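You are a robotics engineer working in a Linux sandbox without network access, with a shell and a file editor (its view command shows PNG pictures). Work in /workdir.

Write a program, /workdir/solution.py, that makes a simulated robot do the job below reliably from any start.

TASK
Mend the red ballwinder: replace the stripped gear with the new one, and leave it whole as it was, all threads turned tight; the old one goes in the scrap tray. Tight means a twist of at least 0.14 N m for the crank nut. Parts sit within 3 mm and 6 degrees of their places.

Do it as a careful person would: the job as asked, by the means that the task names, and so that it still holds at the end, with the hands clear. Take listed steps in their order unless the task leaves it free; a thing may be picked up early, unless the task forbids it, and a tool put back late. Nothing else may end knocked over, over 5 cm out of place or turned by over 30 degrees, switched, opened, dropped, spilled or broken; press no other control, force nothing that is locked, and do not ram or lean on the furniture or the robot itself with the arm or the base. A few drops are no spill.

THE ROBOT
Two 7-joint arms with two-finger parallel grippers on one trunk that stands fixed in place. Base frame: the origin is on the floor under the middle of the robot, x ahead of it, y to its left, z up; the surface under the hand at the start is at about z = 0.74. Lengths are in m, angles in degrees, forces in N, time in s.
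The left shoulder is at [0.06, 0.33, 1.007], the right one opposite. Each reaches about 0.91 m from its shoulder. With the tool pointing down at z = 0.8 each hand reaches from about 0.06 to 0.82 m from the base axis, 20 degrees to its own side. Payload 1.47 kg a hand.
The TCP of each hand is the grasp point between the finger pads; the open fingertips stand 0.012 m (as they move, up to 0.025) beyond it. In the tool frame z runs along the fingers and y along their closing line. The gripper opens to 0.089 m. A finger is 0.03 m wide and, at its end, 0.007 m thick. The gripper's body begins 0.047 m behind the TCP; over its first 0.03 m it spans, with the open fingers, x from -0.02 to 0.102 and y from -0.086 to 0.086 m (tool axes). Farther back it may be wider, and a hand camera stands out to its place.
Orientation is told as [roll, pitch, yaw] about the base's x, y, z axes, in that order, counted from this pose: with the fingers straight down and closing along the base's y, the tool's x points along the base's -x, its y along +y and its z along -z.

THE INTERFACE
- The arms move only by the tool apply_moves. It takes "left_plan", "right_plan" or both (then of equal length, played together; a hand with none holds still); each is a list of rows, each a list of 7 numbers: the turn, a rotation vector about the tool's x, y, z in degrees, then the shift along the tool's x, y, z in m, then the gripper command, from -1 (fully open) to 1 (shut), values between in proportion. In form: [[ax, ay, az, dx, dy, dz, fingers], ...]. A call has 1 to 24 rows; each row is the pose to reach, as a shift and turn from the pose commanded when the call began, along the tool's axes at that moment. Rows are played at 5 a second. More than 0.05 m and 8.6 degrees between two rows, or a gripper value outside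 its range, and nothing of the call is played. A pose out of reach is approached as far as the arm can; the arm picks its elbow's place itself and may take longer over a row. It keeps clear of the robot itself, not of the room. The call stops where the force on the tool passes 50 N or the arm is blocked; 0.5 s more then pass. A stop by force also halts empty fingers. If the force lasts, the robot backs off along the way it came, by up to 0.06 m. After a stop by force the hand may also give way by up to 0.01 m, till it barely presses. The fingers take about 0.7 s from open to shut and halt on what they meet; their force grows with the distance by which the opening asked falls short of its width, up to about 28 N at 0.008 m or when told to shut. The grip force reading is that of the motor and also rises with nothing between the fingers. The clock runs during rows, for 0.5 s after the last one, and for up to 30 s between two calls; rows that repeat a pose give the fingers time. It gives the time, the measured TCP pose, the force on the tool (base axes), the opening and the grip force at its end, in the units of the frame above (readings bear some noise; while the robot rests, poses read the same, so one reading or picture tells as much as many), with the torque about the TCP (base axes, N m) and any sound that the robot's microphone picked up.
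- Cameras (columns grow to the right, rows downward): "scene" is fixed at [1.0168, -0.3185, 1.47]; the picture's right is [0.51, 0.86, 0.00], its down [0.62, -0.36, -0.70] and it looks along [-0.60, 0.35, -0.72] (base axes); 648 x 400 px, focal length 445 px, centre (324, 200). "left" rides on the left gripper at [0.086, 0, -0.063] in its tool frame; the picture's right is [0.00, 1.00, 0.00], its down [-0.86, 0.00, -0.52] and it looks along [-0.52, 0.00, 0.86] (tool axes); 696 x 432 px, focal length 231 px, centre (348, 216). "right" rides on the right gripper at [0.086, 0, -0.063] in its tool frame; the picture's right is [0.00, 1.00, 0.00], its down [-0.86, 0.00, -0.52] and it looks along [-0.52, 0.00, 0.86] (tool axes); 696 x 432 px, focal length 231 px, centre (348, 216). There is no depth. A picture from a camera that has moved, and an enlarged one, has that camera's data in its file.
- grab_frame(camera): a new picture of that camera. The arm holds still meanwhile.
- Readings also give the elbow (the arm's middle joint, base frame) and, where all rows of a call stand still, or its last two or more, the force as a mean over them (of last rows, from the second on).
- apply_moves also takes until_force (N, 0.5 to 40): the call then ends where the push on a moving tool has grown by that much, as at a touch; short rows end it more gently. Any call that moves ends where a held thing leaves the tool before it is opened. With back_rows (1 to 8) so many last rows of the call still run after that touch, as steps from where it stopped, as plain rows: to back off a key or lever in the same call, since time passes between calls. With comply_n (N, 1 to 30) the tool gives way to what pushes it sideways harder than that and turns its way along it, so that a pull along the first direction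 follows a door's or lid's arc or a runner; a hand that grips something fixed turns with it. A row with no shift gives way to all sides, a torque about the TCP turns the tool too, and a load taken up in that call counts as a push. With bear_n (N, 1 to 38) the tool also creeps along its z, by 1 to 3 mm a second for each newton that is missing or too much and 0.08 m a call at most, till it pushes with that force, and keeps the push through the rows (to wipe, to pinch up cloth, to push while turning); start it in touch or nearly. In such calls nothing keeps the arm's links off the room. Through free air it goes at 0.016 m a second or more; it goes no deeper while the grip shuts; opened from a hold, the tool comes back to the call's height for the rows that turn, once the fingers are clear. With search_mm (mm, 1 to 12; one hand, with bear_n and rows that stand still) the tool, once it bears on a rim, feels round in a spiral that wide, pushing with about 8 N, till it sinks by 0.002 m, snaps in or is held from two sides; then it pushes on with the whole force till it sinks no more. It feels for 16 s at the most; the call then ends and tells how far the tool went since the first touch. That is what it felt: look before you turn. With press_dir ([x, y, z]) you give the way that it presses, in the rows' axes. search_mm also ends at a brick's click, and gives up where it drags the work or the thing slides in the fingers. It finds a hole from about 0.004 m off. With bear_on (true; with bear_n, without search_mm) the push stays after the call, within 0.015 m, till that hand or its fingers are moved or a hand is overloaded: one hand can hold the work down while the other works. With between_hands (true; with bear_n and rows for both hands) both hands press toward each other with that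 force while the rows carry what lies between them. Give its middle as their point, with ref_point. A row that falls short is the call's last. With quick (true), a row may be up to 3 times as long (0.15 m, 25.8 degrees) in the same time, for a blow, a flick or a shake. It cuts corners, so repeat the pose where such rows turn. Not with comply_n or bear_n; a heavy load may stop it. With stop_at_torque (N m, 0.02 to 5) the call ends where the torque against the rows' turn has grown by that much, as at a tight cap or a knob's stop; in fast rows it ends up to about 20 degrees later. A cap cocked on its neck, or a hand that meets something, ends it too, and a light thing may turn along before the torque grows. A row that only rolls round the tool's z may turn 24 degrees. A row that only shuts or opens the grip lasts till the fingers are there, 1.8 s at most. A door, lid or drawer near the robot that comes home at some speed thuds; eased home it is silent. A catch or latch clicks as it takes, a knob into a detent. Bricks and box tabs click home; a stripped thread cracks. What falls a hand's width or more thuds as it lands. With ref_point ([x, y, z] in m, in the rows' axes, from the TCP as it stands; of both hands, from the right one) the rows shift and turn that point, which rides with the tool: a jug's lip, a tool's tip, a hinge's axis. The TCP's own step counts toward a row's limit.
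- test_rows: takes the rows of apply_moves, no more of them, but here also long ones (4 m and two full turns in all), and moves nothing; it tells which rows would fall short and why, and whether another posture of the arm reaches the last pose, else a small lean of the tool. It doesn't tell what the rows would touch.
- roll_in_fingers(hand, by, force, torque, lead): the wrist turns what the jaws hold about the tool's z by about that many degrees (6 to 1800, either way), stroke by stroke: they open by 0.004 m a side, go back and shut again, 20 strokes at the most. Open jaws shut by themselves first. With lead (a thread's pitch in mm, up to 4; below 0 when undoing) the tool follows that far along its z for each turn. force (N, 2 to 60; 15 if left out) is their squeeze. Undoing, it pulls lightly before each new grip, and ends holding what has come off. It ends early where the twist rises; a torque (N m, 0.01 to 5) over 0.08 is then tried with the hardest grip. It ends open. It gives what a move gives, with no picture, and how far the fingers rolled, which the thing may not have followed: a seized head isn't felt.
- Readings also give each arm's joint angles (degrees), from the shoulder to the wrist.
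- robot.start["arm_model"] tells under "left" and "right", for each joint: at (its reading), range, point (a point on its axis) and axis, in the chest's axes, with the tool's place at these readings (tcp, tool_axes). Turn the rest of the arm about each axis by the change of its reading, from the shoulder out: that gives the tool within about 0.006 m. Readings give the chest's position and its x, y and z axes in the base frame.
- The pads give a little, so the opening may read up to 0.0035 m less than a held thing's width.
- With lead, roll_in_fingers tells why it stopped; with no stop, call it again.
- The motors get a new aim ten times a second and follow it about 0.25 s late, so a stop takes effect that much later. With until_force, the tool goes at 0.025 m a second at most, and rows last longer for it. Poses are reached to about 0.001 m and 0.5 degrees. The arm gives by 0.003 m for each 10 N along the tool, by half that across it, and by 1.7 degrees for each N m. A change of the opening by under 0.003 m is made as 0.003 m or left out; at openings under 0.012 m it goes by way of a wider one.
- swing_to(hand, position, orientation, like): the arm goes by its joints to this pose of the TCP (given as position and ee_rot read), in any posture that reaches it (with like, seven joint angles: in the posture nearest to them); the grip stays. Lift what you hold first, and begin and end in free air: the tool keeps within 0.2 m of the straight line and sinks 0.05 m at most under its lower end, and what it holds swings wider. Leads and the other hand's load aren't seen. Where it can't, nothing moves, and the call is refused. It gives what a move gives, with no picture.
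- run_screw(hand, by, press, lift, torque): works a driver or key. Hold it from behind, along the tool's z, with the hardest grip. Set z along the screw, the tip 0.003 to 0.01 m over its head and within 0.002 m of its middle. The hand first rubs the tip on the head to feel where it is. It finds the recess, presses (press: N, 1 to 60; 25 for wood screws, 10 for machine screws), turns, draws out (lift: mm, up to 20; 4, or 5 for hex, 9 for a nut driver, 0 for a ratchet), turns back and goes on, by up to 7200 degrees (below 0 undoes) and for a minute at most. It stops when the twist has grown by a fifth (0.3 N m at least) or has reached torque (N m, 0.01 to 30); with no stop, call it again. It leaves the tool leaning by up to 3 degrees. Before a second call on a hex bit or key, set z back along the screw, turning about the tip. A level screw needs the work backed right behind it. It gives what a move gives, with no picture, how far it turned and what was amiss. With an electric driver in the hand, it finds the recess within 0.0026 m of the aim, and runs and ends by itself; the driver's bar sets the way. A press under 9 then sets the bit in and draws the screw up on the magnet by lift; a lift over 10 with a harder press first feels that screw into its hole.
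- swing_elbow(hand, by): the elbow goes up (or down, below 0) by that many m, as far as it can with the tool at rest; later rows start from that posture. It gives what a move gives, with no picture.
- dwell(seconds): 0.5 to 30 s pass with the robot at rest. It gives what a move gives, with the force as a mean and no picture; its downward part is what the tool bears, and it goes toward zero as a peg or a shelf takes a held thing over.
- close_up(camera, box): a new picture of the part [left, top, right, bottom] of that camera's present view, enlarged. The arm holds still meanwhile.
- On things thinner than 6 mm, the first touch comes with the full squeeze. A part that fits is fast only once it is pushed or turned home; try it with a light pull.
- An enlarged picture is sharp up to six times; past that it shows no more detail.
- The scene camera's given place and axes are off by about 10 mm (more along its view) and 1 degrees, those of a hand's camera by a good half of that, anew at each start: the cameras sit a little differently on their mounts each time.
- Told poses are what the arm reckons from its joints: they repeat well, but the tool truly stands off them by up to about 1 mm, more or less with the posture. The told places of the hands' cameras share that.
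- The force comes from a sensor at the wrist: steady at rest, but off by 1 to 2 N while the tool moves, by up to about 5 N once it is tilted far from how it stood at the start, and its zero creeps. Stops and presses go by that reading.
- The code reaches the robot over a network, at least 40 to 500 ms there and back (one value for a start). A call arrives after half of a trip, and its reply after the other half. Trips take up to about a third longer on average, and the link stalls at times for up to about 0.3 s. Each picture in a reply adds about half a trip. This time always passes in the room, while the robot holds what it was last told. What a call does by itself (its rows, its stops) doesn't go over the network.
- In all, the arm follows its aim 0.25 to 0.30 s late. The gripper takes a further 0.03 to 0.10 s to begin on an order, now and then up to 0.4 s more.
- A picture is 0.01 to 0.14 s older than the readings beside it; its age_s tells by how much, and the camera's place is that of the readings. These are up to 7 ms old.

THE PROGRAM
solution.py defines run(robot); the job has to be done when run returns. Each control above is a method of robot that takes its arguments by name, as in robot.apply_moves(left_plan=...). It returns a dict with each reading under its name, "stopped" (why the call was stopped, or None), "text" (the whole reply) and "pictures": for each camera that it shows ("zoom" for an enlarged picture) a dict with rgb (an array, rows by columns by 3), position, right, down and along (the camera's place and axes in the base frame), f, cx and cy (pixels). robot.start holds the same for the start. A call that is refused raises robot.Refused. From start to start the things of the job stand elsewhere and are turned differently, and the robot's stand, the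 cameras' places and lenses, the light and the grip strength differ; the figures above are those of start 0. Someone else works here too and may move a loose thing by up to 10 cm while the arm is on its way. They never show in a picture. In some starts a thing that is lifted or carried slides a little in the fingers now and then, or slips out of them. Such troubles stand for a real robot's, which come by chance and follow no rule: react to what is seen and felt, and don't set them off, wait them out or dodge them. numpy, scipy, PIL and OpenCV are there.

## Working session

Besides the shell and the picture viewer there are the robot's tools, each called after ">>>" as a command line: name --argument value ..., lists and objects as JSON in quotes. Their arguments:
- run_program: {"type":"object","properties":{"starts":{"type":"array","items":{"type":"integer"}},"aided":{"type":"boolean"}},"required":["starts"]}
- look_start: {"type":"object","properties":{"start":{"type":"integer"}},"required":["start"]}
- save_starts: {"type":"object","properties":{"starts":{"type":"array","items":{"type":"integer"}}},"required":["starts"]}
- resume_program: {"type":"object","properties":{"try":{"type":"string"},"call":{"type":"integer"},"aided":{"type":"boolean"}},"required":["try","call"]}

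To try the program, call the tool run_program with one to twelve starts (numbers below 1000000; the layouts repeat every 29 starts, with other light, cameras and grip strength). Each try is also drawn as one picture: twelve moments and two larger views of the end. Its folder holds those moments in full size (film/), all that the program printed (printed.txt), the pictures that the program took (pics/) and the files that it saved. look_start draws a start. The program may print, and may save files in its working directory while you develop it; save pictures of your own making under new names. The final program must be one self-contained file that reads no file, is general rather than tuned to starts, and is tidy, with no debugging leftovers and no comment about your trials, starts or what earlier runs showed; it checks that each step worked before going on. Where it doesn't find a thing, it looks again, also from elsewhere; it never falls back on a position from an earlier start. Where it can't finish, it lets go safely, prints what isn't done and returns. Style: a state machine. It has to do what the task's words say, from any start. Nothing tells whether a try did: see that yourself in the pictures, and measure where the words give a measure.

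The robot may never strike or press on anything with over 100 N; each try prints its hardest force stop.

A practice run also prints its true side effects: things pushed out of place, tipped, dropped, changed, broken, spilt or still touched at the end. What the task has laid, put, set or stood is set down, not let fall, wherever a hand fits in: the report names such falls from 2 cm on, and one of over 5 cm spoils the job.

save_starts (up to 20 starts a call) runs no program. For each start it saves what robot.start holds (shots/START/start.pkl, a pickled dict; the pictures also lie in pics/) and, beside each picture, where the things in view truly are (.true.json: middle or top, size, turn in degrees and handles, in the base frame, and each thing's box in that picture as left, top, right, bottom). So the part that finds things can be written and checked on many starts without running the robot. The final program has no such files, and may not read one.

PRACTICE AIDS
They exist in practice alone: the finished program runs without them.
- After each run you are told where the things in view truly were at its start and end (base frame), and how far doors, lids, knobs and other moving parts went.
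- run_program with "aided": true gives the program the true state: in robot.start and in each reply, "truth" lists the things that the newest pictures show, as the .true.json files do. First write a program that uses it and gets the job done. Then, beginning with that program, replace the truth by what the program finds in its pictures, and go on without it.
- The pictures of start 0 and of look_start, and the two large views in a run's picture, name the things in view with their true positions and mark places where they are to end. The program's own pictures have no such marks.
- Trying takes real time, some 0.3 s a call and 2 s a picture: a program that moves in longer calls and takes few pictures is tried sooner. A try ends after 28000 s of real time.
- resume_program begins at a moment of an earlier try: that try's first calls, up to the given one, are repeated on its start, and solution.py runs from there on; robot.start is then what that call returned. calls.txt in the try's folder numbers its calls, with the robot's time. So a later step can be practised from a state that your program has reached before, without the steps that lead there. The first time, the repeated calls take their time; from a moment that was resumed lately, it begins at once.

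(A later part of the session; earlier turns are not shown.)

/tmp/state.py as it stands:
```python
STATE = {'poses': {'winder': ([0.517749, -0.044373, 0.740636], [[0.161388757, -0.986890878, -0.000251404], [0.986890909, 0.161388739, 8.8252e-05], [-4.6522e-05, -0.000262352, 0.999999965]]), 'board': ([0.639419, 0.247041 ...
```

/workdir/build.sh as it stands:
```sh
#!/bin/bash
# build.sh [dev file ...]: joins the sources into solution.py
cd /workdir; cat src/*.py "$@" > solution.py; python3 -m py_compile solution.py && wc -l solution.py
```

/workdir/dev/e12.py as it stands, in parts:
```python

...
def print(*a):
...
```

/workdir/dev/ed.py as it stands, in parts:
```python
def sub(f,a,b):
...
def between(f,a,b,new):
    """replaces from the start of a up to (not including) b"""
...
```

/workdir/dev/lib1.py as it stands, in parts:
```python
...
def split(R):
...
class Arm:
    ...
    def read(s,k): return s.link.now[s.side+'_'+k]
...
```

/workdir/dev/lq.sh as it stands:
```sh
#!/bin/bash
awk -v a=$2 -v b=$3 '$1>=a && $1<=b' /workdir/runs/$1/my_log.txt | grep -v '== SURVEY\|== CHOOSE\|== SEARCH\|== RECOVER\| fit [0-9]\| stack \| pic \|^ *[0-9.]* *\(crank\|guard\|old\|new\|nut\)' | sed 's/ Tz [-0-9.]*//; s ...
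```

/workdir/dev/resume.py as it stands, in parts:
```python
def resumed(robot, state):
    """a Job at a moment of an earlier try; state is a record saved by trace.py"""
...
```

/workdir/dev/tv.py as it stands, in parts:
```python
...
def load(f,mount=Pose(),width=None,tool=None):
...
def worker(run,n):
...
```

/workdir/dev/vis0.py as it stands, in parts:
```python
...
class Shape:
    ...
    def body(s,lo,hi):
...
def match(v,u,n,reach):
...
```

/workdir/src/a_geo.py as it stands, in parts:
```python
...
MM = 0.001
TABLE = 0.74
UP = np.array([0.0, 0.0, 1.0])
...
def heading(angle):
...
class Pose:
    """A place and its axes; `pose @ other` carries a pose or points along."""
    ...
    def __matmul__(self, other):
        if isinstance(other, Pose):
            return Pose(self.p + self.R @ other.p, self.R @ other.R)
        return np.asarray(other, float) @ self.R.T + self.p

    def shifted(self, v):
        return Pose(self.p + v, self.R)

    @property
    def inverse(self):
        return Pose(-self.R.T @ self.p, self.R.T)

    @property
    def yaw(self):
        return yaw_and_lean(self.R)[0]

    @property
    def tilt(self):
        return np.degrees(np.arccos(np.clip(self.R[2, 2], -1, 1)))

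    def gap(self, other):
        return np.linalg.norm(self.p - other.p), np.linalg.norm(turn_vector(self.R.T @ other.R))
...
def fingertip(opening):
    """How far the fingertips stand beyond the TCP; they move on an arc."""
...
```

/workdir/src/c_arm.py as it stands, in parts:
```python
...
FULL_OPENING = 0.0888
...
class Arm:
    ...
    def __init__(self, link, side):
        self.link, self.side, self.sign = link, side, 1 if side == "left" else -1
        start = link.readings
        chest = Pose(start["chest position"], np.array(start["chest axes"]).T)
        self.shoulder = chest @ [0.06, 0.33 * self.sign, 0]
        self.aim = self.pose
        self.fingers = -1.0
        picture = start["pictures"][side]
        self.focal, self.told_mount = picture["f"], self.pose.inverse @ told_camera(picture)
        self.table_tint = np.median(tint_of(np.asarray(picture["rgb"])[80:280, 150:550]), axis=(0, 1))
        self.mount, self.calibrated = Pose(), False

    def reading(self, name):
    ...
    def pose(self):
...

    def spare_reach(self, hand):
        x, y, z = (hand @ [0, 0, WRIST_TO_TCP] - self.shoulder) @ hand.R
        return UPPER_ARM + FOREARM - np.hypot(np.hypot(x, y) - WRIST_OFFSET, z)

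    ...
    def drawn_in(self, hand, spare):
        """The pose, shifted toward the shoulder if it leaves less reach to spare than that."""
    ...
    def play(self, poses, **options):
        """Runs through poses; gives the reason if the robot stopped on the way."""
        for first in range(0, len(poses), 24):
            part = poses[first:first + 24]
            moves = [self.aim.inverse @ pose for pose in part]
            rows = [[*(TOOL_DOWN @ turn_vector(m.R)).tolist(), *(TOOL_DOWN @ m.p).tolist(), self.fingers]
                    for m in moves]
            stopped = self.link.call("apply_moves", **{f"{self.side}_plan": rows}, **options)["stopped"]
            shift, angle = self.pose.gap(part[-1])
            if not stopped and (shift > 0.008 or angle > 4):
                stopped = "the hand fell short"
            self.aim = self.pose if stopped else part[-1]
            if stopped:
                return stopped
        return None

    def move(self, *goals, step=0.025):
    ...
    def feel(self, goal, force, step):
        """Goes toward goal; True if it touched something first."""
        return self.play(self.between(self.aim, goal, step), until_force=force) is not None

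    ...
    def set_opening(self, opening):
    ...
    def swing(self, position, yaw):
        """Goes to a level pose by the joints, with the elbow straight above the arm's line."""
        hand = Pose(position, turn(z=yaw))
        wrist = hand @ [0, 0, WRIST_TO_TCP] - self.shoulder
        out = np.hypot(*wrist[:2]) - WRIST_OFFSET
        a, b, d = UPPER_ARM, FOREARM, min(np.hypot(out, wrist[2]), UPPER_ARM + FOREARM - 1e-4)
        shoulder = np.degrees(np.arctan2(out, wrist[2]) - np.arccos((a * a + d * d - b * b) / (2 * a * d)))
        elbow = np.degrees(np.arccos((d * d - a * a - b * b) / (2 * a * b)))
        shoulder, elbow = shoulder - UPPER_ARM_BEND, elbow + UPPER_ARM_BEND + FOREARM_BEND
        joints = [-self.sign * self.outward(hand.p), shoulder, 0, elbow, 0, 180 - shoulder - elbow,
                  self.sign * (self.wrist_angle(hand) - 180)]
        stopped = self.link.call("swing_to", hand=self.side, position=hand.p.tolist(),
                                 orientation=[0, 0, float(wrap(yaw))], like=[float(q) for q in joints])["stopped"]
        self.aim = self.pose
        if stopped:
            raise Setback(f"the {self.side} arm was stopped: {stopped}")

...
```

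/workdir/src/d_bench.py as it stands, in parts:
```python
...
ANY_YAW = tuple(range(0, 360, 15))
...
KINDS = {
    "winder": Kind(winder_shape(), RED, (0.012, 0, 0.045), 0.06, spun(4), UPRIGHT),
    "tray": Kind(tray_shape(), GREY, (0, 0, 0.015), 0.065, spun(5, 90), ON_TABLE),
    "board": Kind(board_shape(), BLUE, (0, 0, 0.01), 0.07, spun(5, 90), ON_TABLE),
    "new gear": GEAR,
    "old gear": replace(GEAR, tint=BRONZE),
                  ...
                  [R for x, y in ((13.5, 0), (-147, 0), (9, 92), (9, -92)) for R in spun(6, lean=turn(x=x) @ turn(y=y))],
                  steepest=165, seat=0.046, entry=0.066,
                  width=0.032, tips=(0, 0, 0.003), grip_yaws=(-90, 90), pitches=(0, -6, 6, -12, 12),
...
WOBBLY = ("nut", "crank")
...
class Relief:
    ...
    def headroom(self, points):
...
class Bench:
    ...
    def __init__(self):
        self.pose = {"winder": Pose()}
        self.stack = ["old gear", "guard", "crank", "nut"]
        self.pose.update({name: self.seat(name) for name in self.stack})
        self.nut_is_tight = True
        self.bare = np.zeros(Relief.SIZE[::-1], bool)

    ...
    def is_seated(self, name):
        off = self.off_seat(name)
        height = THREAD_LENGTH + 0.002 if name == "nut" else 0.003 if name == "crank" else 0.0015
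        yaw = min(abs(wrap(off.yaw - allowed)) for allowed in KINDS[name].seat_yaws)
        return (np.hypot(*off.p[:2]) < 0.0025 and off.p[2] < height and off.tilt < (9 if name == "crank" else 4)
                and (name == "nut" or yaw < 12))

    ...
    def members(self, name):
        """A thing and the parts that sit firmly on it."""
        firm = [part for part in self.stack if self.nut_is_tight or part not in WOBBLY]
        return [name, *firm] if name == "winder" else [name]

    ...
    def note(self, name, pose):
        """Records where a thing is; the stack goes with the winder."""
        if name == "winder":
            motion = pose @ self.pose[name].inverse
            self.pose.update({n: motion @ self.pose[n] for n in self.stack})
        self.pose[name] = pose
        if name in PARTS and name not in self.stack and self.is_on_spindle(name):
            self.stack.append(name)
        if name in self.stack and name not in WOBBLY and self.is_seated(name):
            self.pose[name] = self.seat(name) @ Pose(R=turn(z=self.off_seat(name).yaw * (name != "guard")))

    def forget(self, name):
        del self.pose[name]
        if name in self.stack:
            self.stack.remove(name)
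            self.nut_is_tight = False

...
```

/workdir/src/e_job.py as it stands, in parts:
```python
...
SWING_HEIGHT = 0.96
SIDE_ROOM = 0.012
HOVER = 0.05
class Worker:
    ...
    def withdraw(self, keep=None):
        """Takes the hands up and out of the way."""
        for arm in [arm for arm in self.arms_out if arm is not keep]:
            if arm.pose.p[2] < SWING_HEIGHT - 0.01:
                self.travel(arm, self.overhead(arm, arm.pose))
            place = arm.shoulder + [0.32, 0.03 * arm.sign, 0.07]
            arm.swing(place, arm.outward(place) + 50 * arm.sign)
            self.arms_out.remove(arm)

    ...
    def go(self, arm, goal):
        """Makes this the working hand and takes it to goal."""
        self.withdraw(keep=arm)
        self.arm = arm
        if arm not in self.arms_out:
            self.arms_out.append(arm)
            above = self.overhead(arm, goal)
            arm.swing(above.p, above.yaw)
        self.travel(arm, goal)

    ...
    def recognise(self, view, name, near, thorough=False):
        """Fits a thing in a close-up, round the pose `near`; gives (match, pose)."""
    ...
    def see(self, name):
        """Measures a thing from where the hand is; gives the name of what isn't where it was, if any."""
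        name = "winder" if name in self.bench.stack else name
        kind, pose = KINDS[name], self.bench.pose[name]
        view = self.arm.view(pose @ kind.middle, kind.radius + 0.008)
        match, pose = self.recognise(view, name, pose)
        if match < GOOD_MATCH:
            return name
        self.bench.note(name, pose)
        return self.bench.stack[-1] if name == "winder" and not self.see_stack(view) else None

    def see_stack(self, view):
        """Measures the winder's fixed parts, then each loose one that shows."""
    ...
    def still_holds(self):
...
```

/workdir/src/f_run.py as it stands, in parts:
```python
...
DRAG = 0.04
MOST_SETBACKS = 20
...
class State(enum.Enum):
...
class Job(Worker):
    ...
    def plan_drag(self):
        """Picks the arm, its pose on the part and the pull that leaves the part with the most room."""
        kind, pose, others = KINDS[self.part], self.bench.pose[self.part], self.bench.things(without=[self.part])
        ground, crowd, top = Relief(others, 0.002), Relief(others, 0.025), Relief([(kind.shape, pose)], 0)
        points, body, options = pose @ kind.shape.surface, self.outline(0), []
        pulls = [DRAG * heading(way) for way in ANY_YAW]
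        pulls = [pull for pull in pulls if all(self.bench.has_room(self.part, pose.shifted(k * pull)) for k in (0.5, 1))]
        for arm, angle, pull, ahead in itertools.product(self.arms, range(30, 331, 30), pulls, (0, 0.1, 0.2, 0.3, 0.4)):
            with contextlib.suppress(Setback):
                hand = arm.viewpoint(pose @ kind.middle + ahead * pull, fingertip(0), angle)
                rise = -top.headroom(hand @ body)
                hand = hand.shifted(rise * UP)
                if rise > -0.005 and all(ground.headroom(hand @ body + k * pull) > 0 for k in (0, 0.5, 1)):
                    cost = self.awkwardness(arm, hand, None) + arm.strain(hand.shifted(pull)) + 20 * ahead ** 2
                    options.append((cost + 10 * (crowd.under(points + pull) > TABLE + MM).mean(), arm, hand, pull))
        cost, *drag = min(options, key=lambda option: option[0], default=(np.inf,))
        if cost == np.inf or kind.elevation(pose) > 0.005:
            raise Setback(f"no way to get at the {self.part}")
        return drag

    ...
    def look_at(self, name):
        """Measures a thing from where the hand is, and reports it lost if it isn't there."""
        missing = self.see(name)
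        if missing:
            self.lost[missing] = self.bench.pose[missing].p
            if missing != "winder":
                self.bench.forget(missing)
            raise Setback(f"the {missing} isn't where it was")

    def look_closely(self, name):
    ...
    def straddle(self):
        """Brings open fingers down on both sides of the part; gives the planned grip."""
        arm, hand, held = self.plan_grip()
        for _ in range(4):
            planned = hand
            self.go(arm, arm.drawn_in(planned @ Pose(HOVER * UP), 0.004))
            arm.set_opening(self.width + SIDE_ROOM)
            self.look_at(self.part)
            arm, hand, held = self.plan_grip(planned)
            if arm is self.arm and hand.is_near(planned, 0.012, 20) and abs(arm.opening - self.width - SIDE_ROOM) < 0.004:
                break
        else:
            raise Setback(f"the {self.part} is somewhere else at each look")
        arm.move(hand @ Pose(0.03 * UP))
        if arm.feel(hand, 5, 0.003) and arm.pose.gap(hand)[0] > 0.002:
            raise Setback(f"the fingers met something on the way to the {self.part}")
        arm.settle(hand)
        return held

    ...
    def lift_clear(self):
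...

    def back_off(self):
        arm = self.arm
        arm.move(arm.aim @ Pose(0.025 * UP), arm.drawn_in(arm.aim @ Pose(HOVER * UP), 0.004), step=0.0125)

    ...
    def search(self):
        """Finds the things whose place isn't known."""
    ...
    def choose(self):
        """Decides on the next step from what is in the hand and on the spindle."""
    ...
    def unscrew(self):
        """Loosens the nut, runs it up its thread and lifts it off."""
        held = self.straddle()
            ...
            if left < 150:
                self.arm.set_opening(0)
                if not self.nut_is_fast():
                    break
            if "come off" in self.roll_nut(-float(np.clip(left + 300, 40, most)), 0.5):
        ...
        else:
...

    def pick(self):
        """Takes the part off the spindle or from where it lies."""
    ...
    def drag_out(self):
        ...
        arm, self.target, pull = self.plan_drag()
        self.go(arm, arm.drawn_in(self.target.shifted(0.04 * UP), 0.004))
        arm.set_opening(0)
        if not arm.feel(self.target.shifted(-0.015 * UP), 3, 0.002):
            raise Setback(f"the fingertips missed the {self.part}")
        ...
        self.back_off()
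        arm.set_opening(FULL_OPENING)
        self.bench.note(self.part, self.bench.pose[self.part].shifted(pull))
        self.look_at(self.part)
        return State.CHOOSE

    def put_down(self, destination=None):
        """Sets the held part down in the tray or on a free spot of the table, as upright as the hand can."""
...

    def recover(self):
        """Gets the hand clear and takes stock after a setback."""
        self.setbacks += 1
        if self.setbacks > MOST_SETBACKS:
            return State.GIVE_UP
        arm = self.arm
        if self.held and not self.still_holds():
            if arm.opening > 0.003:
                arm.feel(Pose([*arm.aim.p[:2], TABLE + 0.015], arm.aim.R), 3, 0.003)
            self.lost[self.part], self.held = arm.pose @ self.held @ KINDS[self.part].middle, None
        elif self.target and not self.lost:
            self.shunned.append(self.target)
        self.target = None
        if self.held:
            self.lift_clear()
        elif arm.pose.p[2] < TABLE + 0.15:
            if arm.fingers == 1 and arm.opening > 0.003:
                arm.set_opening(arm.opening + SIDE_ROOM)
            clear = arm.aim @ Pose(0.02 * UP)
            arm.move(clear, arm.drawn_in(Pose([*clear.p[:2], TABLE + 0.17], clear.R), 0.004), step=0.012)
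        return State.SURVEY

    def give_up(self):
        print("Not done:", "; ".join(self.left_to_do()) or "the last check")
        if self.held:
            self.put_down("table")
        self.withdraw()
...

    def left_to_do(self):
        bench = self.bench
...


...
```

View /tmp/m.png

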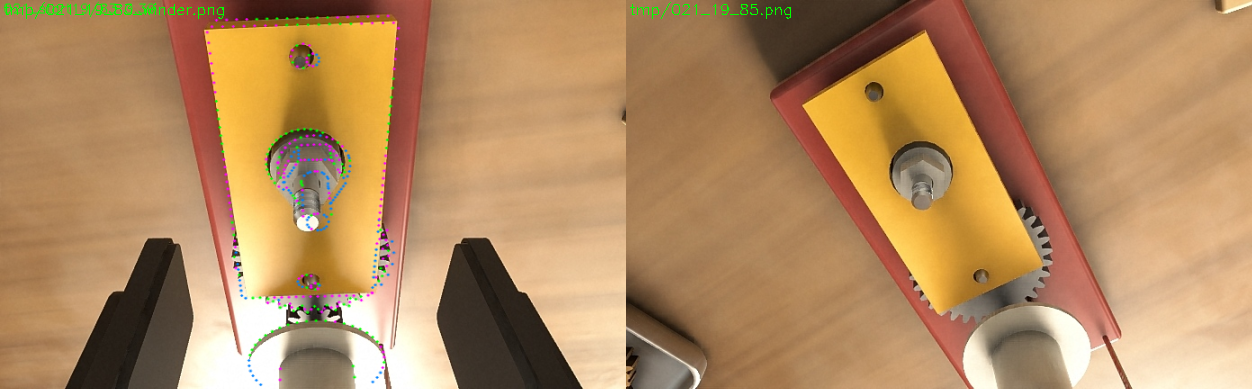

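```bash
cd /workdir && cat > dev/t29.py <<'EOF'
exec(open('/workdir/dev/tv.py').read())
import re
res={}
for f in sorted(glob.glob('/workdir/runs/02[01]_*/my_log.txt')):
    run=f.split('/')[3]; seen=set()
    for l in open(f):
        m=re.search(r'recognise (\d+) winder \(\) ([\d.]+)',l)
        if not m: continue
        w,v,d,b=worker(run,int(m[1]))
        key=tuple(b.stack)
        if key in (('new gear',),('new gear','guard')) and not w.held and key not in seen:
            seen.add(key); b.members=lambda name,b=b: ['winder',*b.stack[:-1]] if name=='winder' else [name]
            mm,p=w.recognise(v,'winder',b.pose['winder']); b.note('winder',p); ok=w.see_stack(v)
            res.setdefault(key,[]).append('%.2f/%.2f%s'%(float(m[2]),mm,'' if ok and b.is_seated(key[-1]) else '!'))
for k,r in res.items(): print(k,' '.join(r))
EOF
python3 dev/t29.py; awk '$1>=648 && $1<=702' runs/021_start17/my_log.txt | grep -v ' fit \| pic \|stack' | sed 's/ q \[[^]]*\]//; s/   */ /g; s/until_force/uf/; s/, .press_dir[^}]*//' | cut -c1-150 | sed -n '/== FIT/,$p'; grep '^ *[0-9.]* *crank' runs/021_start17/my_log.txt | awk '$1>700' | sed 's/   */ /g'
```

```text
('new gear',) 0.66/0.82 0.84/0.80 0.84/0.84 0.85/0.84 0.77/0.82 0.79/0.83 0.76/0.78 0.79/0.77 0.77/0.84 0.82/0.85 0.80/0.80 0.77/0.81 0.77/0.75 0.77/0.82 0.78/0.83 0.82/0.83 0.83/0.81 0.79/0.81 0.83/0.82 0.80/0.78 0.78/0.78 0.79/0.79
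('new gear', 'guard') 0.78/0.74 0.83/0.79 0.76/0.78 0.81/0.80 0.75/0.76 0.77/0.67 0.77/0.76 0.85/0.78 0.74/0.71 0.80/0.74 0.78/0.74 0.76/0.70 0.76/0.77 0.73/0.70 0.84/0.81 0.47/0.76 0.78/0.74 0.75/0.76 0.74/0.75 0.78/0.74 0.80/0.75
 675.0 == FIT crank ['new gear', 'guard'] real 1540 cpu 94
 679.7 apply r 15 [640.1 42.2 855.0] yaw -18.0 lean (-1.2 -6.0) w 31.5 F [0.7, 0.3, -0.6] Tz 0.000 
 679.7 recognise 085 winder () 0.721 [652.8 69.8 740.5] yaw -108.2 lean (0.0 -0.0)
 679.7 guard [0.0 0.0 0.0] yaw -0.0 lean (0.0 0.0) True
 679.7 new gear [0.0 0.0 0.0] yaw 179.8 lean (0.0 0.0) True
 682.3 apply r 7 [650.3 71.1 855.9] yaw -18.0 lean (-1.2 -6.0) w 31.5 F [0.7, 0.6, -0.4] Tz 0.000 
 682.3 held True crank [-1.0 -0.4 -29.4] yaw -90.5 lean (-0.1 6.1)
 684.6 apply r 3 [650.2 71.1 855.8] yaw -17.5 lean (-1.2 -6.0) w 31.5 F [0.6, 0.5, -0.6] Tz 0.000 
 685.7 apply r 2 {'uf': 4} [650.8 71.0 851.1] yaw -17.5 lean (-1.2 -6.0) w 31.5 F [0.8, 0.3, -0.6] Tz 0.000 
 686.7 apply r 2 {'uf': 4} [651.0 71.1 847.1] yaw -17.5 lean (-1.2 -6.0) w 31.5 F [0.7, 0.0, -0.6] Tz 0.010 
 687.8 apply r 2 {'uf': 4} [650.8 70.9 842.3] yaw -17.5 lean (-1.2 -6.0) w 31.5 F [0.7, 0.1, -0.5] Tz 0.010 
 688.8 apply r 2 {'uf': 4} [650.8 70.9 838.1] yaw -17.5 lean (-1.2 -6.0) w 31.5 F [0.8, 0.4, -0.5] Tz 0.000 
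 691.1 apply r 7 {'uf': 4} [650.7 70.6 821.6] yaw -17.5 lean (-1.2 -6.0) w 31.5 F [0.4, 0.2, 0.1] Tz 0.010 stopped in row 7 (right hand): the force on
 695.6 apply r 3 {'bear_n': 5, 'search_mm': 2} [651.0 70.5 815.4] yaw -17.5 lean (-1.7 -6.0) w 31.5 F [0.9, -0.3, -0.1] Tz 0.010 the right tool went s
 696.6 apply r 1 [651.0 70.5 815.3] yaw -17.5 lean (-1.7 -6.0) w 43.7 F [0.6, 0.1, -0.3] Tz 0.010 
 698.4 apply r 5 [645.5 72.4 865.3] yaw -17.5 lean (-1.6 -6.0) w 43.7 F [0.9, 0.1, -0.4] Tz 0.000 
 698.4 recognise 087 winder () 0.682 [652.9 70.0 740.5] yaw -108.4 lean (0.0 -0.0)
 698.4 crank [0.2 0.1 0.9] yaw 0.7 lean (-0.3 -0.5) True
 698.4 guard [0.0 0.0 0.0] yaw -0.0 lean (0.0 0.0) True
 698.4 == CHOOSE crank ['new gear', 'guard', 'crank'] real 1602 cpu 96
 698.4 == PICK nut ['new gear', 'guard', 'crank'] real 1602 cpu 96
 698.4 == DRAG_OUT nut ['new gear', 'guard', 'crank'] real 1602 cpu 96
 701.5 apply r 9 [543.9 99.0 878.7] yaw -12.2 lean (-0.1 -0.1) w 43.7 F [0.8, 0.4, -0.8] Tz 0.010 
 701.5 recognise 088 nut () 0.789 [545.0 99.0 740.0] yaw -0.1 lean (-0.0 -0.0)
 701.5 !! DRAG nut [545.0 99.0 740.0] yaw -0.1 lean (-0.0 -0.0) left [545.0 99.0 778.9] yaw 34.5 lean (0.0 0.0) [28. 28. 0.]
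 754.5 crank [0.5 1.3 0.7] yaw -4.6 lean (5.9 0.3) True
 773.6 crank [0.1 1.0 0.8] yaw -4.5 lean (6.4 -0.2) True
 840.7 crank [0.0 0.5 0.8] yaw -3.9 lean (6.4 -0.4) True
 896.6 crank [0.5 0.9 1.5] yaw -6.2 lean (4.3 -0.0) True
 920.7 crank [0.5 0.7 0.9] yaw -6.9 lean (2.9 -0.2) True
 949.7 crank [-0.1 -0.1 -0.9] yaw -7.0 lean (1.8 -1.2) True
 955.0 crank [0.2 0.2 0.1] yaw -6.8 lean (2.0 -0.6) True
```

```bash
cd /workdir && grep -n 'passed\|55' runs/021_start18/my_log.txt | grep -i 'stopp' | grep -v 'changed by' | cut -c1-330; dev/lq.sh 021_start18 425 447 170; dev/lq.sh 021_start18 725 750 170
```

```text
267:  438.4        apply r 20  [561.5 -16.7 819.7] yaw 89.7 lean (-0.3 0.2) w 8.0 F [-4.3, -2.5, 3.5] Tz 0.000 q [32, 32, 0, 96, 0, 50, 122] stops so far: 1, the hardest at 55 N | stopped in row 10 (right hand): the force on the tool passed its limit at 55 N (the readings are from after the stop); the commande
371:  543.9        apply l 3 {'bear_n': 5, 'search_mm': 2, 'press_dir': [0.0034906514152237326, 0.0017453177327606355, 0.9999923845803574]} [561.2 -18.4 800.3] yaw 82.4 lean (-0.3 0.2) w 23.6 F [0.4, 0.0, 1.2] Tz 0.000 q [23, 38, 13, 91, -10, 51, -56] the left tool went since the first touch: [-0.0005, 0.0001, -0.0395] | stops s
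597:  786.4        apply r 3 {'bear_n': 5, 'search_mm': 2, 'press_dir': [-0.010471784116245794, 0.003490460020591859, 0.9999390773573495]} [561.8 -17.6 814.7] yaw -16.5 lean (-0.0 0.3) w 31.5 F [0.4, -0.9, 0.7] Tz 0.000 q [33, 33, -1, 96, 1, 50, -132] the right tool went since the first touch: [-0.0002, 0.0002, -0.0063] | stops 
723: 1029.2        roll_ l 0 {'by': 140.0, 'force': 22, 'lead': 1.25, 'torque': 0.22} [561.4 -17.6 833.1] yaw 37.5 lean (0.4 -0.1) w 38.4 F [0.5, 0.3, 1.2] Tz -0.020 q [12, 38, 28, 89, -21, 57, -94] stops so far: 1, the hardest at 55 N | fingers rolled: 20.0 | strokes: 2 | stopped: the twist at the wrist rose to the torque asked
 426.3 apply r 1 [564.7 -17.2 830.3] yaw 89.7 (-0.1 0.0) w 35.5 F [0.2,-0.8,0.2] 
 428.9 apply r 10 {'uf': 5} [564.3 -17.3 800.6] yaw 89.7 (-0.1 0.0) w 35.5 F [0.7,-0.8,0.2] 
 430.0 apply r 1 [564.3 -17.3 800.7] yaw 89.7 (-0.1 0.0) w 23.2 F [0.5,-0.8,0.3] 
 430.0 held True old gear [0.3 0.3 -37.9] yaw -14.8 (-0.1 -0.1)
 435.8 apply r 15 {'uf': 10} [561.3 -17.4 821.5] yaw 89.7 (-0.2 0.4) w 8.0 F [-6.0,-3.1,2.0] STOP 9
 435.8 !! PICK: the old gear slipped out of the fingers
 438.4 apply r 20 [561.5 -16.7 819.7] yaw 89.7 (-0.3 0.2) w 8.0 F [-4.3,-2.5,3.5] stops so far: 1,the hardest at 55 N | STOP 10 (right hand): the force on the tool passed
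 438.4 !! INJECTED DROP old gear [561.1 -16.5 781.8] yaw 74.9 (-0.2 0.1)
 439.2 apply r 1 [561.5 -16.7 819.7] yaw 89.7 (-0.3 0.2) w 8.0 F [-3.9,-2.2,3.3] stops so far: 1,the hardest at 55 N
 439.2 !! RECOVER: apply_moves was refused: row 1 steps farther than a row can; nothing moved
 440.4 apply r 22 {'uf': 3} [561.5 -16.7 819.7] yaw 89.7 (-0.3 0.2) w 8.0 F [-3.0,-1.7,1.7] stops so far: 1,the hardest at 55 N | STOP 2
 441.5 apply r 1 [562.4 -17.0 819.9] yaw 89.7 (-0.3 0.2) w 19.6 F [0.2,-1.1,0.1] stops so far: 1,the hardest at 55 N
 443.7 apply r 8 [562.8 -16.9 909.7] yaw 89.7 (-0.3 0.2) w 19.6 F [0.0,-1.3,-0.3] stops so far: 1,the hardest at 55 N
 446.0 apply r 8 [562.3 -16.8 959.8] yaw 92.1 (0.2 0.2) w 19.6 F [0.4,-0.9,0.2] stops so far: 1,the hardest at 55 N
 725.4 apply r 9 [489.9 25.0 893.2] yaw -10.4 (0.0 0.0) w 43.5 F [0.5,-0.4,-0.2] stops so far: 1,the hardest at 55 N
 725.4 recognise 085 crank () 0.666 [479.4 24.9 743.0] yaw 86.7 (-3.0 -10.4)
 725.4 !! DRAG crank [479.4 24.9 743.0] yaw 86.7 (-3.0 -10.4) left [491.9 25.0 816.2] yaw 54.8 (0.0 0.0) [-28. 28. 0.]
 729.4 apply r 9 [489.6 25.4 959.9] yaw -10.4 (0.1 -0.0) w 43.5 F [0.1,-0.9,0.3] stops so far: 1,the hardest at 55 N
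 731.9 swing r 0 [380.9 -359.3 1077.5] yaw -55.2 (0.0 -0.2) w 43.5 F [0.3,-0.6,0.0] stops so far: 1,the hardest at 55 N
 734.4 swing l 0 [492.0 26.0 961.0] yaw 55.0 (-0.1 -0.2) w 66.3 F [0.9,-0.4,0.8] stops so far: 1,the hardest at 55 N
 738.1 apply l 11 [491.3 24.7 855.1] yaw 54.4 (-0.1 -0.1) w 66.3 F [0.4,-0.2,0.8] stops so far: 1,the hardest at 55 N
 739.6 apply l 1 [491.4 24.2 855.2] yaw 54.5 (-0.0 0.3) w 0.0 F [0.5,0.1,0.8] stops so far: 1,the hardest at 55 N
 745.0 apply l 24 {'uf': 3} [491.7 23.9 808.1] yaw 54.5 (-0.0 0.3) w 0.0 F [0.8,-0.3,0.9] stops so far: 1,the hardest at 55 N
 746.5 apply l 4 {'uf': 3} [491.5 23.9 800.2] yaw 54.5 (-0.0 0.3) w 0.0 F [0.6,0.1,1.2] stops so far: 1,the hardest at 55 N
 746.5 !! DRAG_OUT: the fingertips missed the crank
 749.1 apply l 10 [491.3 23.8 909.2] yaw 54.5 (-0.0 0.3) w 0.0 F [0.5,0.0,1.1] stops so far: 1,the hardest at 55 N
 749.1 == PICK crank ['new gear','guard']
 749.1 grip right [474.4 26.4 770.6] yaw -3.3 (-3.0 -10.4) held [0.0 0.0 -28.1] yaw 90.0 (0.0 0.0) w 0.032 -> winder left 0
```

```bash
cd /workdir && cat > dev/t30.py <<'EOF'
import re,glob,sys,pickle
for f in sorted(sum([glob.glob('/workdir/runs/%s_*/my_log.txt'%r) for r in sys.argv[1:]],[])):
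    t=open(f).read(); i=t.rfind('== FIT crank')
    if i<0: continue
    out=[]; pic=None
    for l in t[i:].split('\n'):
        m=re.search(r' pic (\d+)',l)
        if m: pic=m[1]
        m=re.match(r'\s*([\d.]+)\s+crank \[.*\] yaw ([-\d.]+) lean \(([-\d.]+)',l)
        if m:
            T={x['name']:x for x in pickle.load(open(f.replace('log.txt',pic+'.pkl'),'rb'))['truth'] or []}
            w=lambda a:(a+30)%60-30
            s='%.1f'%float(m[2])
            if {'new gear','ballwinder base','ballwinder crank'}<=set(T): s+='(%d,%d)'%(w(T['ballwinder crank']['yaw']-T['ballwinder base']['yaw']),w(T['new gear']['yaw']-T['ballwinder base']['yaw']))
            out.append(s)
    print(f.split('/')[3].replace('start',''),' '.join(out))
EOF
python3 dev/t30.py 017 020 021
```

```text
017_101 0.8 0.4 0.2 -0.4 -1.5 -2.2 -2.4
017_102 0.7 1.1 0.8 1.1 -0.1 -0.1 -0.2
017_103 -0.4 -0.4 0.3 0.7 -1.2 -0.9 -0.4
017_105 -0.4 -0.3 -0.6 0.3 -1.0 -0.8 -1.9
017_106 -0.8 -0.8 -0.4 0.4 -1.8 -1.6 -1.5
017_107 0.6 0.6 0.5 0.8 0.1 0.4 -1.3 -2.0 -1.8
017_108 0.9 1.6 1.0 1.1 1.0 0.7 -1.2 -0.6 -1.6
017_109 -1.3 -1.0 -0.8 -0.1 -2.8 -2.8 -2.4
017_110 0.7 0.6 0.9 1.6 -0.1 -0.1 -0.2
017_111 -1.0 -0.8 -1.1 -0.7 -2.1 -2.7 -3.0
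017_112 -0.0 3.2 0.2 -0.0 -0.3 -1.1 -1.0
020_0 -1.0(0,-1) -0.2(0,-1) -1.5(-1,-1) -1.7(-1,-1) -2.1(-2,-1) -2.9(-3,-1) -3.0(-3,-1) -3.0(-3,-1)
020_1 0.4(0,0) 0.4(0,0) -0.1(0,0) -0.3(0,0) -1.4(-2,0) -2.6(-3,0) -2.9(-3,0)
020_10 -0.4(-1,0) -0.6(-1,0) -0.7(-1,0) -0.2(-1,0) -2.4(-2,-1) -3.0(-3,-1) -3.3(-3,-1) -3.1(-3,-1)
020_11 -0.1(1,0) 0.2(1,0) 0.1(0,0) -0.6(0,0) -2.3(-1,0) -2.4(-2,0) -2.8(-2,0)
020_12 -0.1(0,0) -0.1(0,0) -0.8(0,0) -0.4(0,0) -2.1(-1,0) -1.5(-1,0) -1.8(-1,0) -2.2(-1,0)
020_4 1.2(2,1) 1.4(2,1) 1.3(2,1) 1.0(1,1) -0.8(-1,1) -1.7(-2,1) -1.9(-2,1) -1.5(-2,1)
020_6 0.1(0,3) -0.1(0,3) 0.1(0,3) 1.1(1,3) 0.4(1,3) -1.0(0,3) -0.7(0,3)
020_7 -0.1(0,0) -0.6(0,0) 0.0(0,0) 0.4(0,0) -0.9(-1,0) -2.3(-2,0) -2.2(-2,0) -2.4(-2,0)
020_8 -0.2(0,0) -0.2(0,0) -0.6(0,0) -1.2(0,0) -1.4(-1,0) -2.0(-1,0) -1.7(-1,0)
020_9 -0.7(-1,-1) -0.3(-1,-1) -0.7(-1,-1) -0.2(-1,-1) -1.0(-1,-1) -1.4(-2,-1) -1.8(-2,-1)
021_13 -0.5(0,0) -0.0(0,0) 0.2(0,0) -0.2(0,0) -1.0(0,0) -1.9(-1,0) -2.0(-1,0)
021_14 -0.5(-1,0) -0.1(-1,0) -0.7(-1,0) 0.4(-1,0) -1.1(-1,-1) -2.0(-2,-1) -1.9(-2,-1)
021_15 1.1(2,1) 1.8(2,1) 1.7(2,1) 1.8(2,1) 0.8(1,1) 0.1(1,1) -1.6(-1,1) -1.3(-1,1) -1.9(-1,1)
021_17 0.7(0,0) -4.6(-5,-5) -4.5(-5,-5) -3.9(-5,-5) -6.2(-6,-5) -6.9(-7,-5) -7.0(-7,-5) -6.8(-7,-5)
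021_18 0.1(0,0) 0.6(0,0) -0.1(0,0) -0.5(0,0) -1.0(-1,0) -1.4(-2,0) -1.3(-2,0) -1.7(-2,0)
021_19 -0.7(-1,0)
021_2 -0.2(0,0) -0.4(0,0) -0.2(0,0) 0.3(0,0) -0.6(-1,0) -2.3(-2,0) -2.1(-2,0)
021_21 0.2(1,0) -0.4(1,0) -0.2(1,0) 0.3(0,0) -1.2(-1,0) -2.5(-2,0) -2.4(-2,0)
021_22 -0.2(1,1) 0.8(1,1) -0.3(1,1) 0.3(1,1) -0.6(0,1) -0.7(-1,1) -1.3(-1,1)
021_23 0.9(1,0) 1.1(1,0) 0.6(0,0) 0.4(0,0) -0.1(-1,0) -0.5(-1,0) -0.4(-1,0)
021_5 0.9(0,0) 0.3(0,0) -0.3(0,0) -0.1(0,0) -0.8(-1,0) -1.5(-1,0) -1.2(-1,0)
```

```bash
cd /workdir && python3 - <<'EOF'
import re,glob,numpy as np
for f in sorted(glob.glob('runs/021_*/my_log.txt')):
    L=open(f).read().split('\n'); out=[]
    for i,l in enumerate(L):
        m=re.search(r'!! DRAG (\w+) \[([^\]]*)\] yaw \S+ lean \(([^)]*)\).*\[([^\]]*)\]$',l)
        if m:
            for k in L[i:]:
                r=re.search(r'recognise \d+ %s \S+ (0\.[5-9]\d*) \[([^\]]*)\]'%m[1],k)
                if r:
                    d=np.array(r[2].split(),float)-np.array(m[2].split(),float); p=np.array(m[4].split(),float)
                    out.append('%s t%.0f: %.0f'%(m[1],np.hypot(*map(float,m[3].split())),d@p/40)); break
    print(f.split('/')[1],out)
EOF
dev/lq.sh 021_start17 712 732 120
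```

```text
021_start13 ['guard t0: 38', 'crank t12: 38', 'nut t0: 36']
021_start14 ['crank t92: 8', 'guard t3: 39', 'nut t0: 38']
021_start15 ['nut t0: 39']
021_start17 ['guard t0: 41', 'crank t26: 33', 'nut t0: 36']
021_start18 ['guard t0: 40', 'crank t11: -0', 'nut t0: 39']
021_start19 ['crank t92: 7', 'guard t0: 39', 'guard t0: 40', 'nut t0: 39']
021_start2 ['nut t90: 39', 'crank t21: 15']
021_start20 ['nut t180: 28']
021_start21 ['nut t180: 22', 'guard t0: 40', 'crank t12: 43']
021_start22 ['crank t92: 42', 'nut t0: 39']
021_start23 ['crank t90: -1', 'guard t0: 39', 'guard t0: 40', 'nut t0: 39']
021_start5 ['crank t92: 38', 'nut t0: 40']
 714.8 apply l 15 [545.0 98.3 819.0] yaw 34.3 (-0.1 0.1) w 88.8 F [-0.1,0.2,0.1] 
 716.3 apply l 1 [545.0 98.3 819.0] yaw 34.3 (-0.1 0.1) w 0.0 F [-0.1,0.2,0.1] 
 721.4 apply l 24 {'uf': 3} [545.7 97.8 779.6] yaw 34.3 (-0.1 0.1) w 0.0 F [-0.1,0.0,0.1] STOP 23
 724.9 apply l 14 {'bear_n': 3} [572.2 126.5 779.5] yaw 34.1 (-0.3 -0.2) w 0.0 F [-3.7,0.6,4.1] 
 726.5 apply l 5 [573.2 126.9 828.7] yaw 34.3 (-0.1 0.1) w 0.0 F [-0.1,-0.4,-0.3] 
 728.2 apply l 1 [570.9 127.1 827.4] yaw 33.9 (0.1 -0.1) w 88.8 F [-5.1,2.0,0.7] 
 728.2 recognise 089 nut () 0.653 [569.9 125.6 740.0] yaw -0.1 (-0.0 0.0)
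 728.2 == PICK nut ['new gear','guard','crank']
 728.2 grip left [569.9 125.6 770.0] yaw -90.1 (-0.0 0.0) held [0.0 0.0 -30.0] yaw 90.0 (0.0 0.0) w 0.026 -> winder left
```

```bash
cd /workdir && cat > /tmp/e1.py <<'EOF'
exec(open('/workdir/dev/ed.py').read())
# parts that have just been put on are left out of the winder's model until they have been seen
sub('d','''        self.nut_is_tight = True
        self.bare''','''        self.measured = set(self.stack)     # the parts that have been seen since they came onto the spindle
        self.nut_is_tight = True
        self.bare''')
sub('d','''        firm = [part for part in self.stack if self.nut_is_tight or part not in WOBBLY]
''','''        firm = [part for part in self.stack if part in self.measured and (self.nut_is_tight or part not in WOBBLY)]
''')
sub('d','''        del self.pose[name]
        if name in self.stack:
            self.stack.remove(name)
''','''        if name == "winder":
            self.measured -= set(self.stack[-1:])
            return
        del self.pose[name]
        if name in self.stack:
            self.stack.remove(name)
            self.measured.discard(name)
''')
sub('f','''            if missing != "winder":
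                self.bench.forget(missing)
''','''            self.bench.forget(missing)
''')
sub('e','''                bench.note(name, pose)
            elif''','''                bench.note(name, pose)
                bench.measured.add(name)
            elif''')
# yaw
sub('d','(name == "nut" or yaw < 12)','(name == "nut" or yaw < 5)')
sub('d','steepest=165, seat=0.046, entry=0.066,','steepest=165, seat=0.046, seat_yaws=(1,), entry=0.066,')
# cramped arms
sub('c','''        self.fingers = -1.0
''','''        self.fingers, self.fell_short = -1.0, False
''')
sub('c','''    def spare_reach(self, hand):''','''    @property
    def is_cramped(self):
        """Whether the arm is in a posture that it may only get out of by a swing."""
        return self.fell_short or abs(self.reading("joint angles")[4]) > 100

    def spare_reach(self, hand):''')
sub('c','''                stopped = "the hand fell short"
''','''                stopped, self.fell_short = "it fell short", True
''')
sub('c','''like=[float(q) for q in joints])["stopped"]
        self.aim = self.pose
''','''like=[float(q) for q in joints])["stopped"]
        self.aim, self.fell_short = self.pose, False
''')
sub('e','if arm.pose.p[2] < SWING_HEIGHT - 0.01:','if arm.pose.p[2] < SWING_HEIGHT - (0.04 if arm.fell_short else 0.01):')
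sub('e','        self.withdraw(keep=arm)\n','        self.withdraw(keep=None if arm.is_cramped and not self.held else arm)\n')
# straddle
sub('f','''            planned = hand
            self.go(arm, arm.drawn_in(planned @ Pose(HOVER * UP), 0.004))
''','''            planned = hand
            if arm.opening > self.width + SIDE_ROOM + 0.004:
                arm.set_opening(self.width + SIDE_ROOM)
            self.go(arm, arm.drawn_in(planned @ Pose(HOVER * UP), 0.004))
''')
# drag
sub('f','''        pulls = [DRAG * heading(way) for way in ANY_YAW]
''','''        tips = body[body[:, 2] < MM - fingertip(0)]
        pulls = [DRAG * heading(way) for way in ANY_YAW]
''')
sub('f','''                rise = -top.headroom(hand @ body)
                hand = hand.shifted(rise * UP)
                if rise > -0.005 and all(ground.headroom(hand @ body + k * pull) > 0 for k in (0, 0.5, 1)):
''','''                rise = -top.headroom(hand @ tips)
                hand = hand.shifted(rise * UP)
                if (rise > -0.005 and top.headroom(hand @ body) > -MM
                        and all(ground.headroom(hand @ body + k * pull) > 0 for k in (0, 0.5, 1))):
''')
sub('f','''        self.go(arm, arm.drawn_in(self.target.shifted(0.04 * UP), 0.004))
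        arm.set_opening(0)
''','''        arm.set_opening(0)
        self.go(arm, arm.drawn_in(self.target.shifted(0.03 * UP), 0.004))
''')
sub('f','''        arm.set_opening(FULL_OPENING)
        self.bench.note(self.part, self.bench.pose[self.part].shifted(pull))
        self.look_at(self.part)
''','''        self.bench.note(self.part, self.bench.pose[self.part].shifted(pull))
        self.look_closely(self.part)
''')
between('f','    def recover(self):','    def left_to_do','''    def recover(self):
        """Gets the hand clear and takes stock after a setback."""
        self.setbacks += 1
        if self.setbacks > MOST_SETBACKS:
            return State.GIVE_UP
        slipped = self.held and not self.still_holds()
        if self.target and not slipped and not self.lost:
            self.shunned.append(self.target)
        self.target = None
        if self.held and not slipped:
            self.lift_clear()
        else:
            self.let_go()
        return State.SURVEY

    def give_up(self):
        """Tells what is left undone, frees the hand and takes it away."""
        print("Not done:", "; ".join(self.left_to_do()) or "the last check")
        if self.held:
            with contextlib.suppress(Setback):
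                self.put_down("table")
        self.let_go()
        self.withdraw()
        return State.DONE

''')
sub('f','''    def back_off(self):''','''    def let_go(self):
        """Sets down whatever the fingers have, right where it is, and takes the hand up."""
        arm = self.arm
        pinching = arm.fingers == 1 and arm.opening > 0.003
        if self.held and pinching:
            arm.feel(Pose([*arm.aim.p[:2], TABLE + 0.015], arm.aim.R), 3, 0.003)
        if self.held:
            self.lost[self.part], self.held = arm.pose @ self.held @ KINDS[self.part].middle, None
        if pinching:
            arm.set_opening(arm.opening + SIDE_ROOM)
        if arm.pose.p[2] < TABLE + 0.15:
            clear = arm.aim @ Pose(0.02 * UP)
            arm.move(clear, arm.drawn_in(Pose([*clear.p[:2], TABLE + 0.17], clear.R), 0.004), step=0.012)

    def back_off(self):''')
EOF
python3 /tmp/e1.py && ./build.sh && python3 dev/t27.py 1 30 | grep 'DRAG\|FAIL'; python3 dev/mkstate.py 021_start20 34 > /tmp/state.py; cat > dev/e14.py <<'EOF'

def run(robot):
    j = resumed(robot, STATE); j.lost = {'nut': np.array([.39, -.02, .74])}
    j.search(); j.choose(); j.pick()
EOF
./build.sh dev/trace.py dev/resume.py /tmp/state.py dev/e14.py
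```

```text
1874 solution.py
9 nut at [106. -62.] x 0.71 tilt 90 -> DRAG right tilt 3 way -146: Rnut>ta w26 t23/28 r201/198 (0.49,-0.02) left 44 11.0s
8 nut at [-33. -60.] x 0.75 tilt 90 -> DRAG right tilt 9 way -167: Rnut>ta w15 t12/0 r184/132 10.3s
21 guard at [  85. -107.] x 0.78 tilt 0 -> DRAG right tilt 24 way -138: Lgua>ta w54 t24/24 r193/180 (0.49,0.02) left 0 5.9s
22 nut at [123.  60.] x 0.60 tilt 90 -> DRAG right tilt 0 way 117: Lnut>ta w26 t19/55 r231/190 (0.44,-0.05) left 47 11.7s
7 nut at [42. 60.] x 0.51 tilt 90 -> DRAG left tilt 0 way 44: Lnut>ta w26 t12/28 r49/152 (0.42,-0.05) left 50 12.2s
4 nut at [104. -61.] x 0.78 tilt 180 -> FAIL no way to get at the nut 8.9s
18 nut at [107.  55.] x 0.53 tilt 90 -> DRAG left tilt 0 way 90: Rnut>ta w26 t6/28 r296/194 (0.43,0.01) left 56 13.1s
1969 solution.py
```

>>> resume_program --try "021_start20" --call 106 --aided true

```text
start 20: the program ran to its end; ended at 415 s after 26 calls; force stops 0; side effects: baller crank is still touched; picture: runs/022_start20/film.png
truly, at the start (base frame, m): ballwinder base middle [0.525, 0.001, 0.798], turned 81.0 degrees; new gear middle [0.698, 0.235, 0.764], turned -77.0 degrees; gear guard middle [0.519, -0.034, 0.78], turned 81.0 degrees; ballwinder crank middle [0.536, -0.047, 0.81], turned 81.0 degrees; crank nut middle [0.517, -0.044, 0.81], turned 81.0 degrees; stripped gear middle [0.517, -0.044, 0.779], turned 81.0 degrees; scrap tray top [0.639, -0.198, 0.744], turned 82.0 degrees; repair board middle [0.638, 0.247, 0.751], turned 81.0 degrees; scrap tray middle [0.639, -0.198, 0.75], turned 82.0 degrees
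truly, at the end (base frame, m): ballwinder base middle [0.524, 0.0, 0.798], turned 80.0 degrees; new gear middle [0.698, 0.235, 0.764], turned -77.0 degrees; gear guard middle [0.519, -0.034, 0.78], turned 80.0 degrees; ballwinder crank middle [0.536, -0.048, 0.847], turned 80.0 degrees; crank nut middle [0.377, -0.014, 0.747], turned -14.0 degrees; stripped gear middle [0.517, -0.044, 0.779], turned 80.0 degrees; scrap tray top [0.639, -0.198, 0.744], turned 82.0 degrees; scrap tray middle [0.639, -0.198, 0.75], turned 82.0 degrees; repair board middle [0.638, 0.247, 0.751], turned 81.0 degrees; small yellow t-shirt middle [0.66, -0.436, 0.751], its own corners (two of the hem, then the upper outer ends) [[0.633, -0.327, 0.754], [0.708, -0.328, 0.748], [0.727, -0.406, 0.749], [0.595, -0.407, 0.751]], the middle of its top edge [0.656, -0.325, 0.75], 27% lying open
```

```bash
cd /workdir && dev/lq.sh 022_start20 370 402 150 's/ F \[[^]]*\]//' | head -14; ./build.sh dev/trace.py dev/inject.py dev/e12.py; cp -r src dev/old/src_023
```

```text
 380.0 apply l 16 [366.6 16.8 960.4] yaw 108.1 (-0.3 0.0) w 38.4 q [-48,31,104,122,-32,69,0] 
 383.4 swing l 0 [380.1 360.0 1077.2] yaw 55.2 (0.1 0.2) w 38.4 q [-8,-30,2,127,0,83,-131] 
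 386.7 swing l 0 [389.8 -20.3 959.9] yaw 133.3 (0.3 -0.0) w 38.4 q [40,2,6,114,0,62,0] 
 387.9 apply l 3 [390.0 -19.8 959.9] yaw 133.3 (-0.4 0.0) w 38.4 q [39,2,6,115,0,61,0] 
 389.1 apply l 1 [390.0 -19.9 959.9] yaw 133.3 (-0.4 0.0) w 88.8 q [39,2,6,115,0,61,0] 
 389.1 recognise 002 nut (False,) 0.767 [377.6 -14.0 740.0] yaw -0.0 (0.0 0.0)
 389.1 == PICK crank ['old gear','guard','crank']
 389.1 grip left [518.7 -44.0 814.7] yaw 170.5 (0.9 5.7) held [0.0 0.0 -28.1] yaw -90.0 (0.0 0.0) w 0.032 -> table left 0
 394.9 apply l 1 [390.0 -19.9 959.9] yaw 133.3 (-0.4 0.0) w 44.4 q [39,2,6,115,0,61,0] 
 398.4 apply l 14 [523.6 -45.0 864.5] yaw 170.3 (0.7 5.5) w 44.4 q [37,33,0,86,2,64,27] 
 399.2 apply l 1 [523.6 -45.1 864.6] yaw 170.3 (0.7 5.5) w 44.4 q [37,33,0,86,2,64,27] 
 399.2 recognise 003 winder () 0.873 [517.7 -43.3 740.4] yaw 80.6 (-0.0 0.0)
 399.2 grip left [519.9 -43.5 816.8] yaw 170.6 (1.1 6.4) held [0.0 0.0 -28.1] yaw -90.0 (0.0 0.0) w 0.032 -> table left 0
 401.3 apply l 1 [523.8 -45.0 847.7] yaw 170.8 (0.8 6.4) w 44.4 q [37,35,0,86,3,63,27] 
1982 solution.py
```

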